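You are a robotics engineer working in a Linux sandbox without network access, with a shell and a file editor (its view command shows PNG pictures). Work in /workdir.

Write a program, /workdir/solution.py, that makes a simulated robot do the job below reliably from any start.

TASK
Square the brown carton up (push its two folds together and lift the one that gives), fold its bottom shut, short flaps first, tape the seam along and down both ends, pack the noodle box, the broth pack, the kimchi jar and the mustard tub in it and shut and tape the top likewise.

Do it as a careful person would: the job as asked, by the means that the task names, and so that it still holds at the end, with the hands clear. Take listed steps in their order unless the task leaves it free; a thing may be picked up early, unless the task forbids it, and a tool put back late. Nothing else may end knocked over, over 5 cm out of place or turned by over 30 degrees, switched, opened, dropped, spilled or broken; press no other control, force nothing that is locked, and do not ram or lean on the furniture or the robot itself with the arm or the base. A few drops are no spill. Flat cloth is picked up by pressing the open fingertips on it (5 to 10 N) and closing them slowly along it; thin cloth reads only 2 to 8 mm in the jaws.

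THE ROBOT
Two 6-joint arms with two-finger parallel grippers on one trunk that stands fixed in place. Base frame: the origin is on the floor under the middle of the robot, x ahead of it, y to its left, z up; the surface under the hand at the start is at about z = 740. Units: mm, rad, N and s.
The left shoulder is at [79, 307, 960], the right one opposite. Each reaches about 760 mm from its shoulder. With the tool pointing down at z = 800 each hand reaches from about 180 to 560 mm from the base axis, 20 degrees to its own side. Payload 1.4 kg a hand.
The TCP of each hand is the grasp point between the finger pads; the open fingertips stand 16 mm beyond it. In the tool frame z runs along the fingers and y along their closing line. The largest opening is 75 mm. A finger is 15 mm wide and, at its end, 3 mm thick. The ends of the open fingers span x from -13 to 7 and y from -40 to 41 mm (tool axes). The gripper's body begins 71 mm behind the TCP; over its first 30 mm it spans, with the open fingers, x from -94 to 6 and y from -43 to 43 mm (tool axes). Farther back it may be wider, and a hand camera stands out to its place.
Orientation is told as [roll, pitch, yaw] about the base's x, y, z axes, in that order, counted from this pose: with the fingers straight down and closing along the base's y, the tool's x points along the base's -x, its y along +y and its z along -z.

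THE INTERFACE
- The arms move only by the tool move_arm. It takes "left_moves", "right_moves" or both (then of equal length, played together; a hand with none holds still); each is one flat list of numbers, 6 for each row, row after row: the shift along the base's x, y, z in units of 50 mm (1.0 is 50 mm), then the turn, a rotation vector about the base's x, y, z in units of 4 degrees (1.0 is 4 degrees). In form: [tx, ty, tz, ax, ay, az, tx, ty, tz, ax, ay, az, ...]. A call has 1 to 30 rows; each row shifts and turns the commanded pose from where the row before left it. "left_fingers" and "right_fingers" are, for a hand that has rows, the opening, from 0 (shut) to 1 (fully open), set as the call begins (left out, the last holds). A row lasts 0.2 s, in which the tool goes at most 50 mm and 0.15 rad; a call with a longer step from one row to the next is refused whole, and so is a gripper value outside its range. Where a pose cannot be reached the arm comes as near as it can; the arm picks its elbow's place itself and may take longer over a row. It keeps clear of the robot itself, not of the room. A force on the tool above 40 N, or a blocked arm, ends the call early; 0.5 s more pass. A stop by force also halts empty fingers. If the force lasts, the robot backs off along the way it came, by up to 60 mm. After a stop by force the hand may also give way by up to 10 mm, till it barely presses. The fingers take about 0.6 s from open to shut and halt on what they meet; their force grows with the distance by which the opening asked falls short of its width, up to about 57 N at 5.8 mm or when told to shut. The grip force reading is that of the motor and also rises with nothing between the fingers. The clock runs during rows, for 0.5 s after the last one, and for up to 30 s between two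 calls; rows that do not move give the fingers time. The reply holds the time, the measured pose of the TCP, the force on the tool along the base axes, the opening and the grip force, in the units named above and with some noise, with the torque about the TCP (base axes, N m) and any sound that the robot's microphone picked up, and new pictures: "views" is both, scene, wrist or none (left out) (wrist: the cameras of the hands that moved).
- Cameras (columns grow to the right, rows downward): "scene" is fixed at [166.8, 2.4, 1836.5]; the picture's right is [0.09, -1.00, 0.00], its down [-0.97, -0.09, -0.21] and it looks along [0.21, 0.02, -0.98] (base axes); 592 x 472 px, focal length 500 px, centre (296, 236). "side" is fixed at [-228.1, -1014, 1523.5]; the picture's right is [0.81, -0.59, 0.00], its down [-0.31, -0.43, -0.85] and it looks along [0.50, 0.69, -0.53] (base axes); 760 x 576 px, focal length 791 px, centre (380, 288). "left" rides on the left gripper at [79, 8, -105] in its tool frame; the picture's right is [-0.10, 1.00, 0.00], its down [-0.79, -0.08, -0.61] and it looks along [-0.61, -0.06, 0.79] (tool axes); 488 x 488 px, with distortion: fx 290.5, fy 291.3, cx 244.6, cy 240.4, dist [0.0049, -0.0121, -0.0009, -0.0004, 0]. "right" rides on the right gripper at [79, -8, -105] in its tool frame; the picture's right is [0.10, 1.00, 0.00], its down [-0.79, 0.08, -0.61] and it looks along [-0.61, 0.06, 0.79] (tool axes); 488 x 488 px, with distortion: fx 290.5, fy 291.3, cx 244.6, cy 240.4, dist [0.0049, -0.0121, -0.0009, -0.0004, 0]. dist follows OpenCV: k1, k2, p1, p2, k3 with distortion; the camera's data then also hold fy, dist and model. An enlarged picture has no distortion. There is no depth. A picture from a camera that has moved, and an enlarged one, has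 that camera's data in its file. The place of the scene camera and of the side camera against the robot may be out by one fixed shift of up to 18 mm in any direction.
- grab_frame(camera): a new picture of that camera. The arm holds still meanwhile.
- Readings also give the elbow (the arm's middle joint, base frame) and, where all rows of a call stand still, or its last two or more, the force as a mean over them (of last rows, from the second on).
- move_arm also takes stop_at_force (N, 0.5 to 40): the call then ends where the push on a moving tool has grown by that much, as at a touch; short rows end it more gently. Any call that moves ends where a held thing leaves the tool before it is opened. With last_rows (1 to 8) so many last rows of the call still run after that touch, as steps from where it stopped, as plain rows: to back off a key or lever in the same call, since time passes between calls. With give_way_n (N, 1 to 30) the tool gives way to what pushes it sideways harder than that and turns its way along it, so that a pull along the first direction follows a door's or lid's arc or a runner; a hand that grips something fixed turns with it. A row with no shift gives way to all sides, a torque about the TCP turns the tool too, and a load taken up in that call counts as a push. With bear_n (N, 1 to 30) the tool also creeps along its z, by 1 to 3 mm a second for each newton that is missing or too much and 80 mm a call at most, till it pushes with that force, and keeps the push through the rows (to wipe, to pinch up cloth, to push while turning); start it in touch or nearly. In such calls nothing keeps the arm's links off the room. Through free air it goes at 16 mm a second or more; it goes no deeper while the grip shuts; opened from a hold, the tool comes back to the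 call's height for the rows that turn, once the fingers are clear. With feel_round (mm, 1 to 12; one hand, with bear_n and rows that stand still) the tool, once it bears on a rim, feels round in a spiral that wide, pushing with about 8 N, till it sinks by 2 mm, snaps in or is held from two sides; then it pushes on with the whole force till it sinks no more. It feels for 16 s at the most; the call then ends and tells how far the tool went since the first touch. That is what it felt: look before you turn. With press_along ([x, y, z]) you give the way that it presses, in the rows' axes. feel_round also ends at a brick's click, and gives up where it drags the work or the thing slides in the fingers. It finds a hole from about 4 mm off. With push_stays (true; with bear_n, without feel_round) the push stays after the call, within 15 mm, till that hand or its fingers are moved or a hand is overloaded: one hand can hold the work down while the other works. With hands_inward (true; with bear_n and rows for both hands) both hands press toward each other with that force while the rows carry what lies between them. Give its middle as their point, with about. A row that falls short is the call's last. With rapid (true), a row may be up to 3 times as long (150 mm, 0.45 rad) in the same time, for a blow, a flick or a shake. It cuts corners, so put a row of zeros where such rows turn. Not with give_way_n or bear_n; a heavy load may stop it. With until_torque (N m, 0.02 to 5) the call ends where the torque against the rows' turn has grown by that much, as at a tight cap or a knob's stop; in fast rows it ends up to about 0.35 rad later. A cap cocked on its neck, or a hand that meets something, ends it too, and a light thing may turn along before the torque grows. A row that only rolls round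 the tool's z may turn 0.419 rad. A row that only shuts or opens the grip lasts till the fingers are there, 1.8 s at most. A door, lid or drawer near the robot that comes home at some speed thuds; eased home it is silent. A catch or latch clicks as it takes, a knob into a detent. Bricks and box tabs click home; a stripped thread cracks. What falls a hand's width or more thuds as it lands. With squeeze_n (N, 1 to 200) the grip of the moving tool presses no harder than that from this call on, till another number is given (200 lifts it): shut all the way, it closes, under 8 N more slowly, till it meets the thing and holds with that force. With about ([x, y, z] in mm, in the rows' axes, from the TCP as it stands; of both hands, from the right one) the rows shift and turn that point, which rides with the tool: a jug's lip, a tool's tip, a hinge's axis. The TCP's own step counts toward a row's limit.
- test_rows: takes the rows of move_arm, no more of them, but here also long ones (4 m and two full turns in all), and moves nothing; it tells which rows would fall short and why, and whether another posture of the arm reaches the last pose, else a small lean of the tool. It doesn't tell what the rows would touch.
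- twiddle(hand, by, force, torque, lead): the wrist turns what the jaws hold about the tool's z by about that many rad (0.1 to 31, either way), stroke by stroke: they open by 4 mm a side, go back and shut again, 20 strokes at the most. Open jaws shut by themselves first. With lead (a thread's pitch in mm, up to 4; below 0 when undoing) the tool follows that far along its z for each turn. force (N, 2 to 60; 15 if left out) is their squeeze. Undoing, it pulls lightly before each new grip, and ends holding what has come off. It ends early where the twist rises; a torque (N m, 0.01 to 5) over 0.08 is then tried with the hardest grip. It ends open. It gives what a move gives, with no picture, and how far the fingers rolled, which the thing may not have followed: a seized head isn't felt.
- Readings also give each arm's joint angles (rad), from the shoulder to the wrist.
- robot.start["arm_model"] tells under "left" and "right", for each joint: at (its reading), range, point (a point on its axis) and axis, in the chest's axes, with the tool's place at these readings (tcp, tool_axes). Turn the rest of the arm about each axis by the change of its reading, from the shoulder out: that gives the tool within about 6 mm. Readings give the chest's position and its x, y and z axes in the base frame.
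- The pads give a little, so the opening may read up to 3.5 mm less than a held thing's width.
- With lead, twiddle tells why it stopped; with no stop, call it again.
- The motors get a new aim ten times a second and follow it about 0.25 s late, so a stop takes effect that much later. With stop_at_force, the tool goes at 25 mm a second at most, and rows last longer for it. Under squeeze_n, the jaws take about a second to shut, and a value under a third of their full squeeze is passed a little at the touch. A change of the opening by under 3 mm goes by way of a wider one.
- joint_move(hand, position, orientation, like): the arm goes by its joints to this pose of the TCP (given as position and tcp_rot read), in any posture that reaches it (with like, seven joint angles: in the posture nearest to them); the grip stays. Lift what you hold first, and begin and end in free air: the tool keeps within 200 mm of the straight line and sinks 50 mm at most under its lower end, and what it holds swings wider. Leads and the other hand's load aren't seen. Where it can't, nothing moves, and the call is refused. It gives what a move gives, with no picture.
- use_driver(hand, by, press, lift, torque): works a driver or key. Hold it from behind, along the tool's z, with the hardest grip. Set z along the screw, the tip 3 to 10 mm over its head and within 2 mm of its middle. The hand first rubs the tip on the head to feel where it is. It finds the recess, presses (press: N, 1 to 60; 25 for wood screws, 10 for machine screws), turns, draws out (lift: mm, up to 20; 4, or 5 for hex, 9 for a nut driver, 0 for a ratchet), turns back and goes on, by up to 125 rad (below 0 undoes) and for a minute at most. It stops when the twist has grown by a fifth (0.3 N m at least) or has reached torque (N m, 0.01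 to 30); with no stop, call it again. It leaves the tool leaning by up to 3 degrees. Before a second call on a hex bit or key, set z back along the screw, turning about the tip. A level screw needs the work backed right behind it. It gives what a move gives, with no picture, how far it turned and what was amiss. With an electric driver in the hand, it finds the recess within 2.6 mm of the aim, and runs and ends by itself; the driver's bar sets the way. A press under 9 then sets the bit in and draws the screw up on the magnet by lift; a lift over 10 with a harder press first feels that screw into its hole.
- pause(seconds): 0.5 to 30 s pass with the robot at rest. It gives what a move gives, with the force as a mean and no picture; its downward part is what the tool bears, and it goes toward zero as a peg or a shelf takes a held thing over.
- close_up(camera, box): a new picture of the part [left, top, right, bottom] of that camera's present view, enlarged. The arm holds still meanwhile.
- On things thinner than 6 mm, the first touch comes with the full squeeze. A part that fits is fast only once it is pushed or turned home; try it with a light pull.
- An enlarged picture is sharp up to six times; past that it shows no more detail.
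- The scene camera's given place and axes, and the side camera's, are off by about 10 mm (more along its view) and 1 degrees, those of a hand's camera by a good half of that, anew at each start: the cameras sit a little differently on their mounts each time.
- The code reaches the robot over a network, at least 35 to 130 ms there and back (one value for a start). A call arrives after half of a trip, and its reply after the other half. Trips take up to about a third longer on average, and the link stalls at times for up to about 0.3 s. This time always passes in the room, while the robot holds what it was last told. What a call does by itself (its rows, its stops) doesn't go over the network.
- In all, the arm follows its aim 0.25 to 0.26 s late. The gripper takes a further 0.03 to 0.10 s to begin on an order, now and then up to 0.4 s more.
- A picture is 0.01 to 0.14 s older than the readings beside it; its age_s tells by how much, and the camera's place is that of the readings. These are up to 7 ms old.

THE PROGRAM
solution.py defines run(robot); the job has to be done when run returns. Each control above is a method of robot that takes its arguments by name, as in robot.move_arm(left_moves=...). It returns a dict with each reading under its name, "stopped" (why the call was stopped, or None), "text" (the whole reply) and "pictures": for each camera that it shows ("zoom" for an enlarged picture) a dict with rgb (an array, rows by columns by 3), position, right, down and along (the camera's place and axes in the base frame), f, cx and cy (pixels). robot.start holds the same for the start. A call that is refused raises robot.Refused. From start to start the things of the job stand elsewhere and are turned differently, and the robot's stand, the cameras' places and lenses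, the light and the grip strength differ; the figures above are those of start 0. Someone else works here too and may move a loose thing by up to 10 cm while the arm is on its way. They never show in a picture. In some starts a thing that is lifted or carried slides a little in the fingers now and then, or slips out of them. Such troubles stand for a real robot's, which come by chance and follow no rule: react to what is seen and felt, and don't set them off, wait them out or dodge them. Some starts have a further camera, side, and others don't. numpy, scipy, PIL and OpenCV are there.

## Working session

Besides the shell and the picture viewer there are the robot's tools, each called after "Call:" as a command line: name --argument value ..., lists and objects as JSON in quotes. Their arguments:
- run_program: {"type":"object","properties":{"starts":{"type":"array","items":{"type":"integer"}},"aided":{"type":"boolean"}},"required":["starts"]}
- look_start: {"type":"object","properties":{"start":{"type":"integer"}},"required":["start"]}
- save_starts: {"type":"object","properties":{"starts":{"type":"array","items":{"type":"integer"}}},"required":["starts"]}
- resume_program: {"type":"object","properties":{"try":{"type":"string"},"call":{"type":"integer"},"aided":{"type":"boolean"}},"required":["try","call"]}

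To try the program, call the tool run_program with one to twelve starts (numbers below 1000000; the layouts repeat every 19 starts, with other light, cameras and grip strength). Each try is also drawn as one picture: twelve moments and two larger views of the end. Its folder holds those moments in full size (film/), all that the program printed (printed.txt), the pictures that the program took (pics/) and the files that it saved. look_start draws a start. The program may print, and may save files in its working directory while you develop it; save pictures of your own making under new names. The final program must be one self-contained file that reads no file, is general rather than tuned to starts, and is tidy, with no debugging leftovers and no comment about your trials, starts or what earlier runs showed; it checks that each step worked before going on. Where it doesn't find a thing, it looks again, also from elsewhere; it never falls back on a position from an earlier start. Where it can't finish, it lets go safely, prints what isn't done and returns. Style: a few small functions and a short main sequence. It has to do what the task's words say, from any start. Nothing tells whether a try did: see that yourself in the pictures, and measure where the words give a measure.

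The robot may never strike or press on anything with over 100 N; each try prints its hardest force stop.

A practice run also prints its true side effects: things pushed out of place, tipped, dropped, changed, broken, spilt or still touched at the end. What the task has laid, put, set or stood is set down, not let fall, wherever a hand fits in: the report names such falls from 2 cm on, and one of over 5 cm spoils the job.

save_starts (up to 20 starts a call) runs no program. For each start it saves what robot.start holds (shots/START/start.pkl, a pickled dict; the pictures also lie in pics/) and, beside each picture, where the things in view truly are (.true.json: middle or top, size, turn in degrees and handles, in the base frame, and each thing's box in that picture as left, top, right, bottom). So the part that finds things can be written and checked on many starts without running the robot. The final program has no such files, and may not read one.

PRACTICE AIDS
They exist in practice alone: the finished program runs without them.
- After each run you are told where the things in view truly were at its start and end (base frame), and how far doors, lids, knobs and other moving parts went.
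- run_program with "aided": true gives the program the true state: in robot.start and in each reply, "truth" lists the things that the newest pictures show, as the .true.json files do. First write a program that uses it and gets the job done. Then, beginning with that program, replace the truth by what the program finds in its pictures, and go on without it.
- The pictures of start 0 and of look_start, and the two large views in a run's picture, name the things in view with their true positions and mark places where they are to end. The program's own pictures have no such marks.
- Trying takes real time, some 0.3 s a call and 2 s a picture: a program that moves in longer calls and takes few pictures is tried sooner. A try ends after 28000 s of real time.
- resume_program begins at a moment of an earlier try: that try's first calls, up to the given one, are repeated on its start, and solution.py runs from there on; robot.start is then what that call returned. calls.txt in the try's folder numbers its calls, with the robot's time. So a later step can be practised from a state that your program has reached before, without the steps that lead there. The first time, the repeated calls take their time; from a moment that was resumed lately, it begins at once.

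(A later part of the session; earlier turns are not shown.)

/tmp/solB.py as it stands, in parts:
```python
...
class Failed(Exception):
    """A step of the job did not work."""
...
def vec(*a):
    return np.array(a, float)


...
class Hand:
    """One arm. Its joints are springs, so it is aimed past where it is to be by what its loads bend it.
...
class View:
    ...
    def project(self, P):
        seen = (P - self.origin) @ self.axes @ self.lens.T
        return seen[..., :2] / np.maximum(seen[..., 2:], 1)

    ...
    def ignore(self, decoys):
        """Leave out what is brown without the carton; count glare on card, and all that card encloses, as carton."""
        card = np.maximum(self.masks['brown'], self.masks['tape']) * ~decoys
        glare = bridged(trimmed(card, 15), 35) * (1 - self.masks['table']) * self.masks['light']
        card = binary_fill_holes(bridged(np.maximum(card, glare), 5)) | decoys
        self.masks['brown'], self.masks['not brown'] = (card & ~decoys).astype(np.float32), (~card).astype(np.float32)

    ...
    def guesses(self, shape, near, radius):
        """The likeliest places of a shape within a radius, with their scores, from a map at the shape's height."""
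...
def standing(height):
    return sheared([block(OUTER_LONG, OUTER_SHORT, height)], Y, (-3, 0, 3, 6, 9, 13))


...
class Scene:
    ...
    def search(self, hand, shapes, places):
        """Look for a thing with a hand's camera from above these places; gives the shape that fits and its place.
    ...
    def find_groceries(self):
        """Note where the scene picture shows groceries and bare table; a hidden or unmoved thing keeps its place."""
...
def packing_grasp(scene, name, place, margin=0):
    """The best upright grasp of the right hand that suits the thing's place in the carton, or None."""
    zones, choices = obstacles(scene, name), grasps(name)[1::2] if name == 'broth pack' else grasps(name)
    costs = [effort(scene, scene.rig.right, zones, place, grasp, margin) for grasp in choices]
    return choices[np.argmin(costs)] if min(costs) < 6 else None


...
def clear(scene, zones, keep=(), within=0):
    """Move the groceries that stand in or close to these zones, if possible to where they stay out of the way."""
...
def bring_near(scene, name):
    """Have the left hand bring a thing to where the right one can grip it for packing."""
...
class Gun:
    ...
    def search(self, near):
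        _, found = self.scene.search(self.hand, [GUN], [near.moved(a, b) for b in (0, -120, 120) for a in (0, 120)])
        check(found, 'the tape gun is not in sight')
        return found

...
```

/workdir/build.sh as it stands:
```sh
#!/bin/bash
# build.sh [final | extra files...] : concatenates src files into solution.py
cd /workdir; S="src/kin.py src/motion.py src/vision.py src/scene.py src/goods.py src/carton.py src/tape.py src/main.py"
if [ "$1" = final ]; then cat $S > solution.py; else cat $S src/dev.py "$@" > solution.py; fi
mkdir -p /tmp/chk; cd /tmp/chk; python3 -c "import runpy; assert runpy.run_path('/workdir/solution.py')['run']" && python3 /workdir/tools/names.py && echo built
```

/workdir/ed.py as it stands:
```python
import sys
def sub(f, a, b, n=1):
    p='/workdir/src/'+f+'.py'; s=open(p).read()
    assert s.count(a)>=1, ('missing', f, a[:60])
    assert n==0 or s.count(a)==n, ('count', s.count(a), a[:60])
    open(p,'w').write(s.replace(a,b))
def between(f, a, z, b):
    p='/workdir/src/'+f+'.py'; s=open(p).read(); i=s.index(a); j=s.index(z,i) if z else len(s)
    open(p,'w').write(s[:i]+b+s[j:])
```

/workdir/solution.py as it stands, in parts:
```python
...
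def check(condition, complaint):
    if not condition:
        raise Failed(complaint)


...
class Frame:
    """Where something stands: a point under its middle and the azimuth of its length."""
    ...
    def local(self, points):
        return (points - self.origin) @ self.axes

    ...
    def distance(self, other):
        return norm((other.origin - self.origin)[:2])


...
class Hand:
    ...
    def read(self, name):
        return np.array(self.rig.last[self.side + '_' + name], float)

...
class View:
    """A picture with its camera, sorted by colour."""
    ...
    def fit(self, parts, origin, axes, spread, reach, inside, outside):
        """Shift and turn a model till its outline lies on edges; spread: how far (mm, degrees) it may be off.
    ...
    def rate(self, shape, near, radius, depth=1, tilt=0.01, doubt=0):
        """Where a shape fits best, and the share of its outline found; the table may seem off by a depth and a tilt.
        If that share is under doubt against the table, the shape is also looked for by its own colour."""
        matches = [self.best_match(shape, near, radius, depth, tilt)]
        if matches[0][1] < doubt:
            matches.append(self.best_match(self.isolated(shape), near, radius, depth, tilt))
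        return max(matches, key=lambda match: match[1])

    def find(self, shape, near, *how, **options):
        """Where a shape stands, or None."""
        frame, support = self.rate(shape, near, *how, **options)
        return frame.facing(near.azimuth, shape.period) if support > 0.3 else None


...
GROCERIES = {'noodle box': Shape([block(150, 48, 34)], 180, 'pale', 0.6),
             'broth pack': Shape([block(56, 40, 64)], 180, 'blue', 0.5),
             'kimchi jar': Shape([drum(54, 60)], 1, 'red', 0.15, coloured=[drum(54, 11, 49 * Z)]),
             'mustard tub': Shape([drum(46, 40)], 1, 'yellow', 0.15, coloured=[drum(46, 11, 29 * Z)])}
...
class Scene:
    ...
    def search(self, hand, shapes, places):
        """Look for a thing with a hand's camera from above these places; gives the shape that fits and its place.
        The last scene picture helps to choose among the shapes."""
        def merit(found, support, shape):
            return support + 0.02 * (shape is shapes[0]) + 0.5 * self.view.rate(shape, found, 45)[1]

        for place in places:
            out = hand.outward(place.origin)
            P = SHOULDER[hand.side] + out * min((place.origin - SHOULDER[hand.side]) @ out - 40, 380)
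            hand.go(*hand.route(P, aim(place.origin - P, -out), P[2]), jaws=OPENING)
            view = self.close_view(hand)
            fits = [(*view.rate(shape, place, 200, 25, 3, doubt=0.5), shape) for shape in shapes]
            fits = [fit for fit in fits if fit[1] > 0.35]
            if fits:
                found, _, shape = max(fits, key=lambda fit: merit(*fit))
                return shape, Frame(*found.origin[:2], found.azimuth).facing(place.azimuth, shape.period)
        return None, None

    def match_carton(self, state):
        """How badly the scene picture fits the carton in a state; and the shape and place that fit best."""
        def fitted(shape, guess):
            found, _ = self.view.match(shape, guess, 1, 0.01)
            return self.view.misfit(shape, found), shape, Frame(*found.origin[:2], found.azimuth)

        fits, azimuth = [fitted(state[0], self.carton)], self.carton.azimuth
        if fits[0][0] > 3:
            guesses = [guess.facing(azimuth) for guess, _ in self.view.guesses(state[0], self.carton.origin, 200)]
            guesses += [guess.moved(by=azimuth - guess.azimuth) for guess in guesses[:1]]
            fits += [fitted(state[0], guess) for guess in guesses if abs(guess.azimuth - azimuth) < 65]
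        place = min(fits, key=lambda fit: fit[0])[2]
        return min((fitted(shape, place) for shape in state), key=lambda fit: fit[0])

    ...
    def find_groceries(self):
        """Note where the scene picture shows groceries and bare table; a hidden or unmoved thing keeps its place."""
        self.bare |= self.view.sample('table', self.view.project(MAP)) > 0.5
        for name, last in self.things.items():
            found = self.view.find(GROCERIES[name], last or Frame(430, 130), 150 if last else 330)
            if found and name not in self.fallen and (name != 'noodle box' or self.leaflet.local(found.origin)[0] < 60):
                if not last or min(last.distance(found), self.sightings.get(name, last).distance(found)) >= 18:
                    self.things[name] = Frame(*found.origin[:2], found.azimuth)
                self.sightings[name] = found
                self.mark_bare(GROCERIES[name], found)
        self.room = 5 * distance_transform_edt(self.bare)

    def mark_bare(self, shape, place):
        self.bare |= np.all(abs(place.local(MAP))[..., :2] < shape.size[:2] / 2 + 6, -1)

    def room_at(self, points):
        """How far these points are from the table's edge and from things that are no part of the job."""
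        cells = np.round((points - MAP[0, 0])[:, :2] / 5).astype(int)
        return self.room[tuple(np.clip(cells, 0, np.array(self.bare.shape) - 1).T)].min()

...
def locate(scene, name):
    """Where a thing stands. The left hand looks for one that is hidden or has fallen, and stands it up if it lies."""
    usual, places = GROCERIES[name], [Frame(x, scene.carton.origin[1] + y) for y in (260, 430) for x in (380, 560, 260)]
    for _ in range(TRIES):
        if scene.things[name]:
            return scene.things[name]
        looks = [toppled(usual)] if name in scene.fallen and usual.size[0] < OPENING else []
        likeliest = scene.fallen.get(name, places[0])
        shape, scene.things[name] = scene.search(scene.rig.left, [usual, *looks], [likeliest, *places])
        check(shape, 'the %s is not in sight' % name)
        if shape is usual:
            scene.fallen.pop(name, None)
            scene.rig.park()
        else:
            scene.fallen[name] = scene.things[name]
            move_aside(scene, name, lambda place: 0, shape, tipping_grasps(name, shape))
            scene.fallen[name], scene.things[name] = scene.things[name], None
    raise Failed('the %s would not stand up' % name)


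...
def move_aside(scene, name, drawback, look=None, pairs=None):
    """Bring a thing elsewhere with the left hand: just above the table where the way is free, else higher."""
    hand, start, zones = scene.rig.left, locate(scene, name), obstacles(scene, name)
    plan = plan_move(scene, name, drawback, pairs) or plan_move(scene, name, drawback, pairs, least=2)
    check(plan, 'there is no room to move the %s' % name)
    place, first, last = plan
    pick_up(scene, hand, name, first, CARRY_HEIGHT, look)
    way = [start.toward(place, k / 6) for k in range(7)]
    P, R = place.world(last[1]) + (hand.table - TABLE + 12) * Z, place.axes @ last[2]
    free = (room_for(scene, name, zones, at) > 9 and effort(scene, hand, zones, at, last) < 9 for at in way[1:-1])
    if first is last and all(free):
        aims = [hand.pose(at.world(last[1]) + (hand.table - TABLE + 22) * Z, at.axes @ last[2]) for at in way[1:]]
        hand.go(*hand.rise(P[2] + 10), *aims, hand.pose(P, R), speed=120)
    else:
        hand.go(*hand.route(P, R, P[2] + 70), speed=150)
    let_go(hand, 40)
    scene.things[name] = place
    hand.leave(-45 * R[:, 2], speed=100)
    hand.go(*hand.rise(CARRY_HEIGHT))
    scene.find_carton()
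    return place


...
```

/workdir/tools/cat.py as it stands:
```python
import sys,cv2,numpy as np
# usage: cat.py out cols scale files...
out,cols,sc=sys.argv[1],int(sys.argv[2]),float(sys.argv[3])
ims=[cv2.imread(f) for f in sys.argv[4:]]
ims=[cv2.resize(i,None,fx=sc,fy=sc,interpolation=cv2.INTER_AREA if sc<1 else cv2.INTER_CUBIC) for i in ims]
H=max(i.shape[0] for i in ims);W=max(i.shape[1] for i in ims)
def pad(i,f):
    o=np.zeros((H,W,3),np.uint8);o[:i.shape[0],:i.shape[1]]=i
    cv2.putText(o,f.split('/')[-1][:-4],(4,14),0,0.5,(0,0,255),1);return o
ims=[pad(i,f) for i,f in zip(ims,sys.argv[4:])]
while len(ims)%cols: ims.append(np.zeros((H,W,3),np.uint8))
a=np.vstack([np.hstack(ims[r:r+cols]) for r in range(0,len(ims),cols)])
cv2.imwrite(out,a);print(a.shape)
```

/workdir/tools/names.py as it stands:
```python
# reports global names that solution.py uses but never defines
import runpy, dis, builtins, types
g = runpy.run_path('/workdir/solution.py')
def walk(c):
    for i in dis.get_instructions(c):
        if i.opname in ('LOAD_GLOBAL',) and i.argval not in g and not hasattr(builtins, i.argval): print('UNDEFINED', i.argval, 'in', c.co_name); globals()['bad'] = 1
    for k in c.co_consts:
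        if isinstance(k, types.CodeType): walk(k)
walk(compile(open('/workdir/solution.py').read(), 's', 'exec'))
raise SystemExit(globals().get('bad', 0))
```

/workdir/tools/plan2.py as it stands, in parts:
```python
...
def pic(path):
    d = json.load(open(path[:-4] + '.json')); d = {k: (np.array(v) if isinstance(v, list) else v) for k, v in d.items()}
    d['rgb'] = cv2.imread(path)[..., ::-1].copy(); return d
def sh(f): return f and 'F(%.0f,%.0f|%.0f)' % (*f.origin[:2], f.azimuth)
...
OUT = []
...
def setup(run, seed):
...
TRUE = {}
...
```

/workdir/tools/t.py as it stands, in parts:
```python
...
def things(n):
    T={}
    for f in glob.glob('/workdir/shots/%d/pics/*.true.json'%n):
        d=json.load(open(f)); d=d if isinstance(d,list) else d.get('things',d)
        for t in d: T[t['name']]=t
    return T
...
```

```bash
cd /workdir; export OMP_NUM_THREADS=1; python3 - <<'E'
exec(open('/workdir/ed.py').read())
sub('scene', '''            found = self.view.find(GROCERIES[name], last or Frame(430, 130), 150 if last else 330)
            if found and name not in self.fallen and (name != 'noodle box' or self.leaflet.local(found.origin)[0] < 60):
                if not last or min(last.distance(found), self.sightings.get(name, last).distance(found)) >= 18:
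                    self.things[name] = Frame(*found.origin[:2], found.azimuth)
                self.sightings[name] = found
                self.mark_bare(GROCERIES[name], found)
''', '''            near, radius, least = (last, 150, 0.3) if last else (Frame(430, 130), 330, 0.45)
            found = self.view.find(GROCERIES[name], near, radius, least=least)
            if not found or name == 'noodle box' and self.leaflet.local(found.origin)[0] > 60:
                continue
            if name in self.fallen:
                self.fallen[name] = found
                continue
            if not last or min(last.distance(found), self.sightings.get(name, last).distance(found)) >= 18:
                self.things[name] = Frame(*found.origin[:2], found.azimuth)
            self.sightings[name] = found
            self.mark_bare(GROCERIES[name], found)
''')
sub('vision', '''    def find(self, shape, near, *how, **options):
        """Where a shape stands, or None."""''', '''    def find(self, shape, near, *how, least=0.3, **options):
        """Where a shape stands, or None if less than a least share of its outline is found."""''')
sub('vision', "if support > 0.3 else None", "if support > least else None")
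sub('scene', "            fits = [fit for fit in fits if fit[1] > 0.35]\n", "            fits = [fit for fit in fits if fit[1] > 0.35 and not self.is_leaflet(fit[2], fit[0])]\n")
sub('scene', '''    def match_carton(self, state):''', '''    def is_leaflet(self, shape, place):
        """Whether a pale shape at a place is rather part of a leaflet: behind its foot, where no table was seen."""
        return shape.colour == 'pale' and self.leaflet.local(place.origin)[0] > 0 and not self.room_at([place.origin])

    def match_carton(self, state):''')
sub('goods', "        likeliest = scene.fallen.get(name, places[0])\n", "        likeliest = scene.fallen.get(name) or scene.sightings.get(name, places[0])\n")
sub('goods', '''    check(plan, 'there is no room to move the %s' % name)
''', '''    scene.things[name] = plan and start
    check(plan, 'there is no room to move the %s from where it seems to be' % name)
''')
E
./build.sh final; awk 'length>120' solution.py; cat > /tmp/t7.py <<'E'
import sys
part=int(sys.argv[1]); sys.argv=['x']; __name__='no'
exec(open('/workdir/tools/plan2.py').read())
for run in sorted(glob.glob('/workdir/runs/08[89]_start*')+glob.glob('/workdir/runs/090_start*'))[part::2]:
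    run=os.path.basename(run); sc=setup(run,0); T=TRUE[int(run.split('start')[1])%19]; out=[]
    v=View(pic(sorted(glob.glob('/workdir/runs/%s/pics/*scene.png'%run))[3]),sc.shift)
    for n in GROCERIES:
        f,s=v.rate(GROCERIES[n],Frame(430,130),330); d=f.distance(Frame(*T[n])) if f else -1
        out.append('%s %.2f%s'%(n[:3],s,' OFF%.0f'%d if not 0<=d<15 else ''))
    print(run,out,'noodle local %.0f'%sc.leaflet.local(Frame(*T['noodle box']).origin)[0],flush=True)
E
python3 /tmp/t7.py 0 > /tmp/a0 & python3 /tmp/t7.py 1 > /tmp/a1; wait; cat /tmp/a0 /tmp/a1 | sort
```

```text
built
088_start114 ['noo 1.15', 'bro 1.00', 'kim 0.82', 'mus 0.96'] noodle local -271
088_start115 ['noo 1.00', 'bro 1.00', 'kim 1.10', 'mus 1.00'] noodle local -266
088_start116 ['noo 1.03', 'bro 1.16', 'kim 0.97', 'mus 1.04'] noodle local -166
088_start117 ['noo 1.33', 'bro 1.16', 'kim 1.07', 'mus 1.04'] noodle local -267
088_start118 ['noo 1.00', 'bro 1.00', 'kim 1.00', 'mus 0.96'] noodle local -184
088_start119 ['noo 1.05', 'bro 1.03', 'kim 1.00', 'mus 1.00'] noodle local -227
088_start120 ['noo 1.11', 'bro 1.00', 'kim 1.00', 'mus 1.00'] noodle local -235
088_start121 ['noo 1.15', 'bro 1.03', 'kim 1.16', 'mus 1.00'] noodle local -265
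088_start122 ['noo 1.22', 'bro 1.00', 'kim 1.00', 'mus 1.00'] noodle local -14
088_start123 ['noo 0.94', 'bro 1.00', 'kim 0.62', 'mus 0.96'] noodle local -206
088_start124 ['noo 1.11', 'bro 1.07', 'kim 0.80', 'mus 0.96'] noodle local -243
088_start125 ['noo 1.03', 'bro 0.71', 'kim 1.12', 'mus 0.96'] noodle local -195
089_start126 ['noo 1.20', 'bro 1.03', 'kim 1.08', 'mus 1.04'] noodle local -240
089_start127 ['noo 1.30', 'bro 1.16', 'kim 0.81', 'mus 1.00'] noodle local -245
089_start128 ['noo 1.26', 'bro 1.05', 'kim 0.90', 'mus 1.00'] noodle local -232
089_start129 ['noo 0.85', 'bro 1.31', 'kim 0.96', 'mus 0.96'] noodle local -279
089_start130 ['noo 1.33', 'bro 1.06', 'kim 0.75', 'mus 1.00'] noodle local -114
089_start131 ['noo 1.10', 'bro 1.03', 'kim 1.17', 'mus 1.00'] noodle local -194
089_start132 ['noo 1.32', 'bro 1.00', 'kim 1.07', 'mus 1.08'] noodle local -219
089_start133 ['noo 1.11', 'bro 0.90', 'kim 1.04', 'mus 1.00'] noodle local -257
089_start134 ['noo 1.13', 'bro 1.06', 'kim 1.08', 'mus 1.04'] noodle local -261
089_start135 ['noo 1.02', 'bro 1.06', 'kim 0.96', 'mus 0.96'] noodle local -166
089_start136 ['noo 1.33', 'bro 0.83', 'kim 1.33', 'mus 1.03'] noodle local -260
089_start137 ['noo 1.30', 'bro 0.61', 'kim 0.93', 'mus 1.04'] noodle local -197
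090_start136 ['noo 1.33', 'bro 0.83', 'kim 1.33', 'mus 1.03'] noodle local -260
090_start138 ['noo 1.32', 'bro 1.06', 'kim 1.00', 'mus 1.04'] noodle local -227
090_start139 ['noo 1.11', 'bro 0.74', 'kim 0.88', 'mus 1.00'] noodle local -240
090_start140 ['noo 1.33', 'bro 0.97', 'kim 1.20', 'mus 1.04'] noodle local -265
090_start141 ['noo 1.24', 'bro 1.05', 'kim 1.00', 'mus 0.65'] noodle local -19
090_start142 ['noo 1.33', 'bro 1.03', 'kim 1.07', 'mus 1.00'] noodle local -221
090_start143 ['noo 1.24', 'bro 1.03', 'kim 1.08', 'mus 0.96'] noodle local -252
090_start144 ['noo 1.00', 'bro 0.88', 'kim 0.93', 'mus 1.03'] noodle local -185
090_start152 ['noo 1.23', 'bro 0.85', 'kim 1.04', 'mus 0.96'] noodle local -253
090_start153 ['noo 1.30', 'bro 0.83', 'kim 1.15', 'mus 0.96'] noodle local -271
090_start154 ['noo 1.00', 'bro 1.00', 'kim 0.92', 'mus 0.93'] noodle local -161
090_start155 ['noo 1.33', 'bro 1.00', 'kim 1.19', 'mus 0.97'] noodle local -257
```

```bash
cd /workdir; P=runs/090_start138/pics; Q=runs/090_start153/pics; ls $Q/*scene.png | xargs -n1 basename | tr '\n' ' '; python3 tools/cat.py view/a.png 6 0.6 $P/305_scene.png $P/310_right.png $P/323_scene.png $P/331_scene.png $P/342_scene.png $P/347_right.png $P/360_scene.png $P/375_scene.png $P/382_right.png $P/395_scene.png $P/406_scene.png $P/421_scene.png $P/438_scene.png $P/453_scene.png $P/470_scene.png $P/472_left.png $P/488_scene.png $P/507_scene.png
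```

```text
000_scene.png 002_scene.png 007_scene.png 012_scene.png 034_scene.png 053_scene.png 072_scene.png 081_scene.png 112_scene.png 125_scene.png 134_scene.png 148_scene.png 157_scene.png 259_scene.png 267_scene.png 275_scene.png 286_scene.png 302_scene.png 319_scene.png 337_scene.png 348_scene.png 363_scene.png 381_scene.png 396_scene.png 415_scene.png 422_scene.png 434_scene.png 442_scene.png 525_scene.png 611_scene.png (879, 2130, 3)
```

View /workdir/view/a.png

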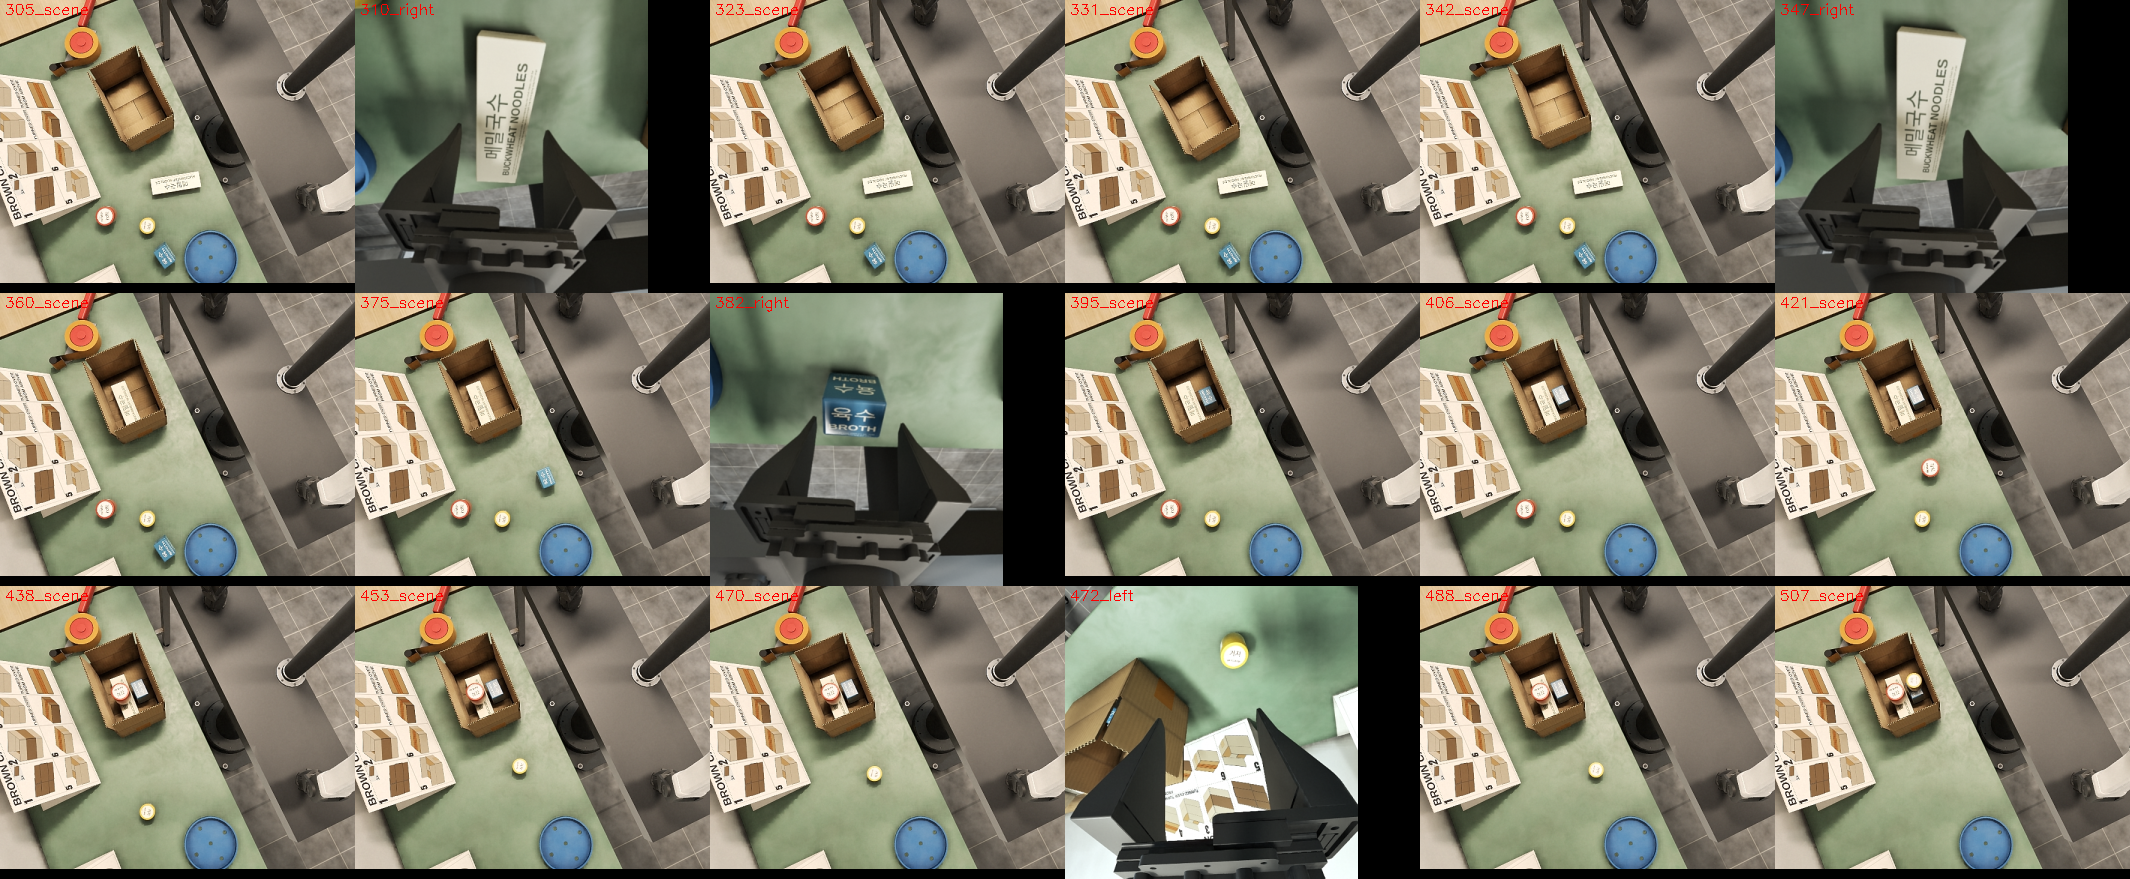

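```bash
cd /workdir; export OMP_NUM_THREADS=1; python3 - <<'E'
exec(open('/workdir/ed.py').read())
sub('goods', '''    scene.things[name] = plan and start
    check(plan, 'there is no room to move the %s from where it seems to be' % name)
''', '''    if not plan:
        scene.things[name] = None
        raise Failed('there is no room to move the %s from where it seems to be' % name)
''')
E
./build.sh final; cat > /tmp/t8.py <<'E'
import sys
sys.argv=['x']; __name__='no'
exec(open('/workdir/tools/plan2.py').read())
sc=setup('090_start141',0)
P='/workdir/runs/090_start141/pics/'
for n in ('188','290','306','316','331'):
    sc.view=View(pic(P+n+'_scene.png'),sc.shift); sc.view.ignore(sc.decoys); sc.find_groceries(); print(n,{k[:3]:sh(f) for k,f in sc.things.items()})
sc.things.update({'broth pack':Frame(253,222,80),'kimchi jar':Frame(464,370),'mustard tub':Frame(257,324)})
sc.fallen['noodle box']=Frame(400,0); sc.things['noodle box']=None
sc.view=View(pic(P+'349_scene.png'),sc.shift); sc.view.ignore(sc.decoys); sc.find_groceries()
print({k[:3]:sh(f) for k,f in sc.things.items()}, sh(sc.fallen['noodle box']))
Hand.go=lambda *a,**k:True
sc.close_view=lambda hand: View(pic(P+'351_left.png'))
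for at in (Frame(400,0), sc.fallen['noodle box']):
    s,f=sc.search(sc.rig.left,[GROCERIES['noodle box']],[at]); print('search',sh(at),s is not None,sh(f))
sc.carton=Frame(392,-81,93); sc.shape=standing(190)[1]
sc.things['noodle box']=Frame(369,106,146); sc.fallen.clear()
name='noodle box'; print(packing_grasp(sc,name,sc.things[name]) is not None)
if not packing_grasp(sc,name,sc.things[name]): bring_near(sc,name)
print(OUT, packing_grasp(sc,name,sc.things[name]) is not None)
E
python3 /tmp/t8.py; Q=runs/090_start153/pics; python3 tools/cat.py view/a.png 3 1.2 $Q/259_scene.png $Q/525_scene.png $Q/611_scene.png
```

```text
built
188 {'noo': 'F(410,277|-0)', 'bro': 'F(361,367|-130)', 'kim': 'F(464,370|-0)', 'mus': 'F(255,321|-0)'}
290 {'noo': 'F(410,277|-0)', 'bro': 'F(361,367|-130)', 'kim': 'F(464,370|-0)', 'mus': 'F(255,321|-0)'}
306 {'noo': 'F(410,277|-0)', 'bro': 'F(361,367|-130)', 'kim': 'F(464,370|-0)', 'mus': 'F(255,321|-0)'}
316 {'noo': 'F(410,277|-0)', 'bro': 'F(361,367|-130)', 'kim': 'F(464,370|-0)', 'mus': 'F(255,321|-0)'}
331 {'noo': 'F(330,150|-15)', 'bro': 'F(361,367|-130)', 'kim': 'F(464,370|-0)', 'mus': 'F(255,321|-0)'}
{'noo': None, 'bro': 'F(338,352|19)', 'kim': 'F(464,370|0)', 'mus': 'F(257,324|0)'} F(369,108|-34)
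search F(400,0|0) False None
search F(369,108|-34) True F(421,74|-37)
False
['noo>356,132,161(3)'] True
(566, 2130, 3)
```

View /workdir/view/a.png

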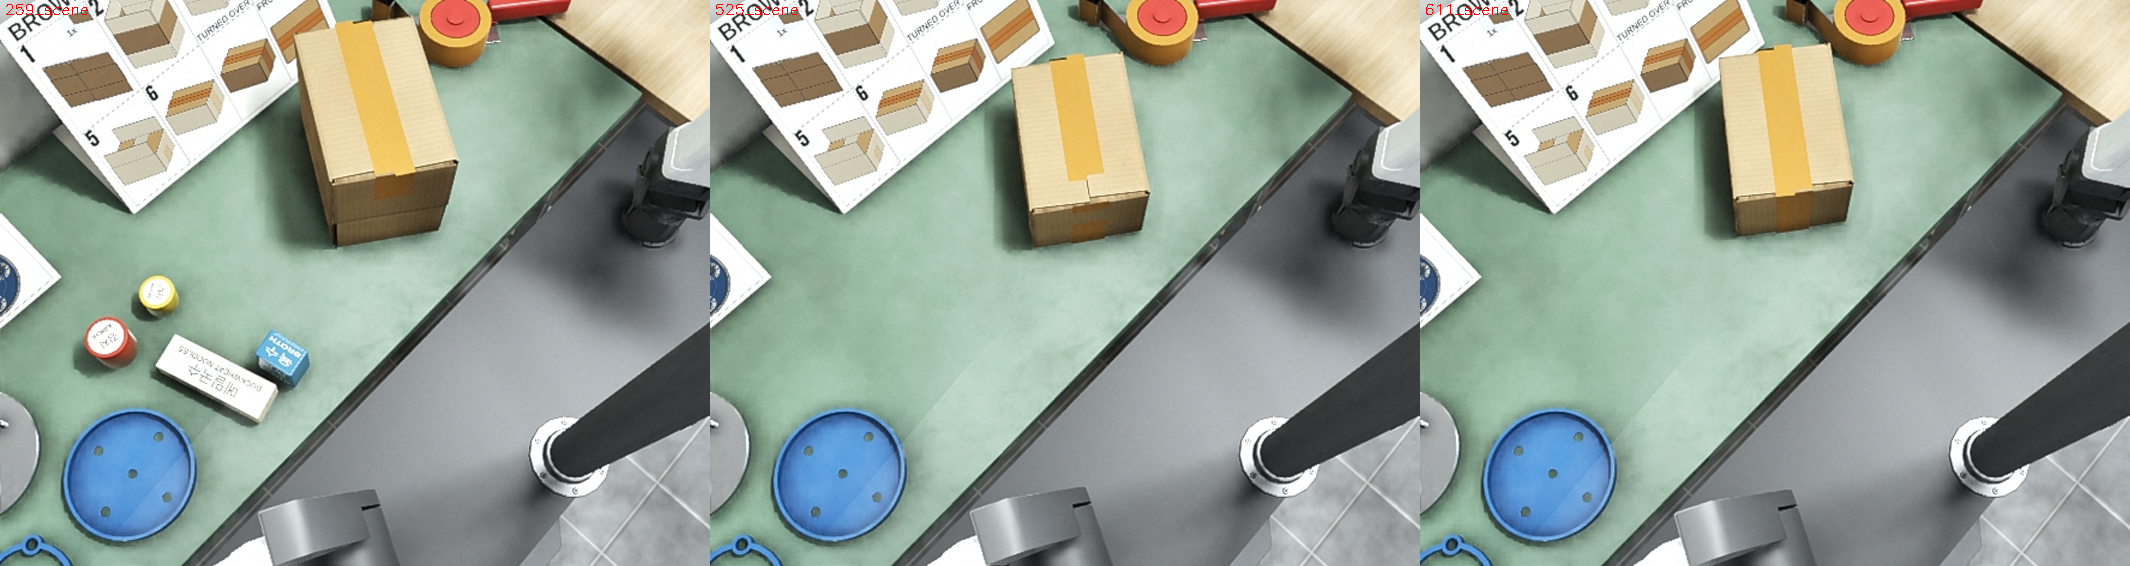

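```bash
cd /workdir; export OMP_NUM_THREADS=1; cat > /tmp/t9.py <<'E'
import sys
sys.argv=['x']; __name__='no'
exec(open('/workdir/tools/plan2.py').read())
sc=setup('090_start141',0)
P='/workdir/runs/090_start141/pics/'; tiles=[]; B=GROCERIES['broth pack']
for n in [os.path.basename(p)[:3] for p in sorted(glob.glob(P+'*scene.png'))][3:]:
    d=pic(P+n+'_scene.png'); v=View(d,sc.shift)
    f,s=v.rate(B,Frame(253,222),150); f2,s2=v.rate(B,Frame(253,222),60)
    print(n,sh(f),round(s,2),'|',sh(f2),round(s2,2),[(sh(g),round(k,2)) for g,k in v.guesses(B,vec(253,222,740),150)])
    if n in ('316','349'):
        c=v.project(vec(280,270,780)).astype(int); sl=np.s_[c[1]-60:c[1]+60,c[0]-80:c[0]+60]
        row=[d['rgb'][sl][...,::-1]]+[np.dstack([v.masks[m][sl]*255]*3).astype(np.uint8) for m in ('blue','bluish','thing','table')]
        tiles.append(cv2.resize(np.hstack(row),None,fx=2.8,fy=2.8,interpolation=0))
cv2.imwrite('view/a.png',np.vstack(tiles))
E
python3 /tmp/t9.py
```

```text
010 F(317,351|171) 0.35 | None 0 [('F(286,351|150)', 0.6), ('F(268,369|120)', 0.56), ('F(310,345|170)', 0.56)]
033 F(330,350|9) 0.31 | None 0 [('F(289,351|150)', 0.6), ('F(268,369|120)', 0.57), ('F(322,345|10)', 0.56)]
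052 F(331,351|4) 0.37 | None 0 [('F(334,348|20)', 0.56), ('F(310,345|170)', 0.48), ('F(268,342|50)', 0.43)]
071 F(332,351|4) 0.37 | F(279,237|126) 0.82 [('F(334,348|20)', 0.56), ('F(310,345|170)', 0.48), ('F(268,342|50)', 0.43)]
089 F(332,351|4) 0.37 | F(279,237|127) 0.86 [('F(334,348|20)', 0.56), ('F(310,345|170)', 0.48), ('F(268,342|50)', 0.43)]
107 F(279,237|127) 0.91 | F(279,237|127) 0.91 [('F(334,348|20)', 0.56), ('F(310,345|170)', 0.48), ('F(280,237|130)', 0.44)]
115 F(279,237|127) 0.86 | F(279,237|127) 0.86 [('F(334,348|20)', 0.56), ('F(310,345|170)', 0.48), ('F(280,237|130)', 0.45)]
146 F(331,351|4) 0.37 | F(279,237|127) 0.94 [('F(334,348|20)', 0.56), ('F(310,345|170)', 0.47), ('F(268,342|50)', 0.43)]
157 F(331,351|4) 0.37 | F(279,237|127) 0.91 [('F(334,348|20)', 0.56), ('F(310,345|170)', 0.48), ('F(268,342|50)', 0.44)]
165 F(279,237|127) 0.89 | F(279,237|127) 0.89 [('F(334,348|20)', 0.56), ('F(310,345|170)', 0.48), ('F(280,237|130)', 0.44)]
179 F(279,237|127) 0.91 | F(279,237|127) 0.91 [('F(334,348|20)', 0.56), ('F(310,345|170)', 0.47), ('F(280,237|130)', 0.44)]
188 F(279,237|127) 0.86 | F(279,237|127) 0.86 [('F(334,348|20)', 0.56), ('F(310,345|170)', 0.47), ('F(280,237|130)', 0.44)]
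290 F(279,237|127) 0.86 | F(279,237|127) 0.86 [('F(334,348|20)', 0.56), ('F(310,345|170)', 0.48), ('F(280,237|130)', 0.43)]
298 F(279,237|127) 0.86 | F(279,237|127) 0.86 [('F(334,348|20)', 0.56), ('F(310,345|170)', 0.47), ('F(280,237|130)', 0.43)]
306 F(332,351|4) 0.37 | F(279,237|127) 0.94 [('F(334,348|20)', 0.56), ('F(310,345|170)', 0.48), ('F(268,342|50)', 0.43)]
316 F(331,351|4) 0.37 | F(279,237|127) 0.89 [('F(334,348|20)', 0.56), ('F(310,345|170)', 0.48), ('F(268,342|50)', 0.42)]
331 F(332,351|4) 0.37 | F(254,221|80) 0.84 [('F(334,348|20)', 0.56), ('F(310,345|170)', 0.48), ('F(268,342|50)', 0.43)]
349 F(332,351|4) 0.37 | F(254,222|80) 0.86 [('F(334,348|20)', 0.56), ('F(310,345|170)', 0.48), ('F(268,342|50)', 0.43)]
370 F(331,351|4) 0.37 | F(254,222|80) 0.91 [('F(334,348|20)', 0.56), ('F(310,345|170)', 0.48), ('F(268,342|50)', 0.43)]
372 F(331,351|4) 0.37 | F(254,222|80) 0.91 [('F(334,348|20)', 0.56), ('F(310,345|170)', 0.48), ('F(268,342|50)', 0.43)]
374 F(331,351|4) 0.37 | F(254,222|80) 0.89 [('F(334,348|20)', 0.56), ('F(310,345|170)', 0.48), ('F(268,342|50)', 0.44)]
376 F(331,351|4) 0.37 | F(254,222|80) 0.89 [('F(334,348|20)', 0.56), ('F(310,345|170)', 0.48), ('F(268,342|50)', 0.43)]
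378 F(331,351|4) 0.37 | F(254,222|80) 0.89 [('F(334,348|20)', 0.56), ('F(310,345|170)', 0.48), ('F(268,342|50)', 0.43)]
380 F(331,351|4) 0.37 | F(254,222|80) 0.91 [('F(334,348|20)', 0.56), ('F(310,345|170)', 0.48), ('F(268,342|50)', 0.43)]
382 F(331,351|4) 0.37 | F(254,222|80) 0.89 [('F(334,348|20)', 0.56), ('F(310,345|170)', 0.48), ('F(268,342|50)', 0.43)]
```

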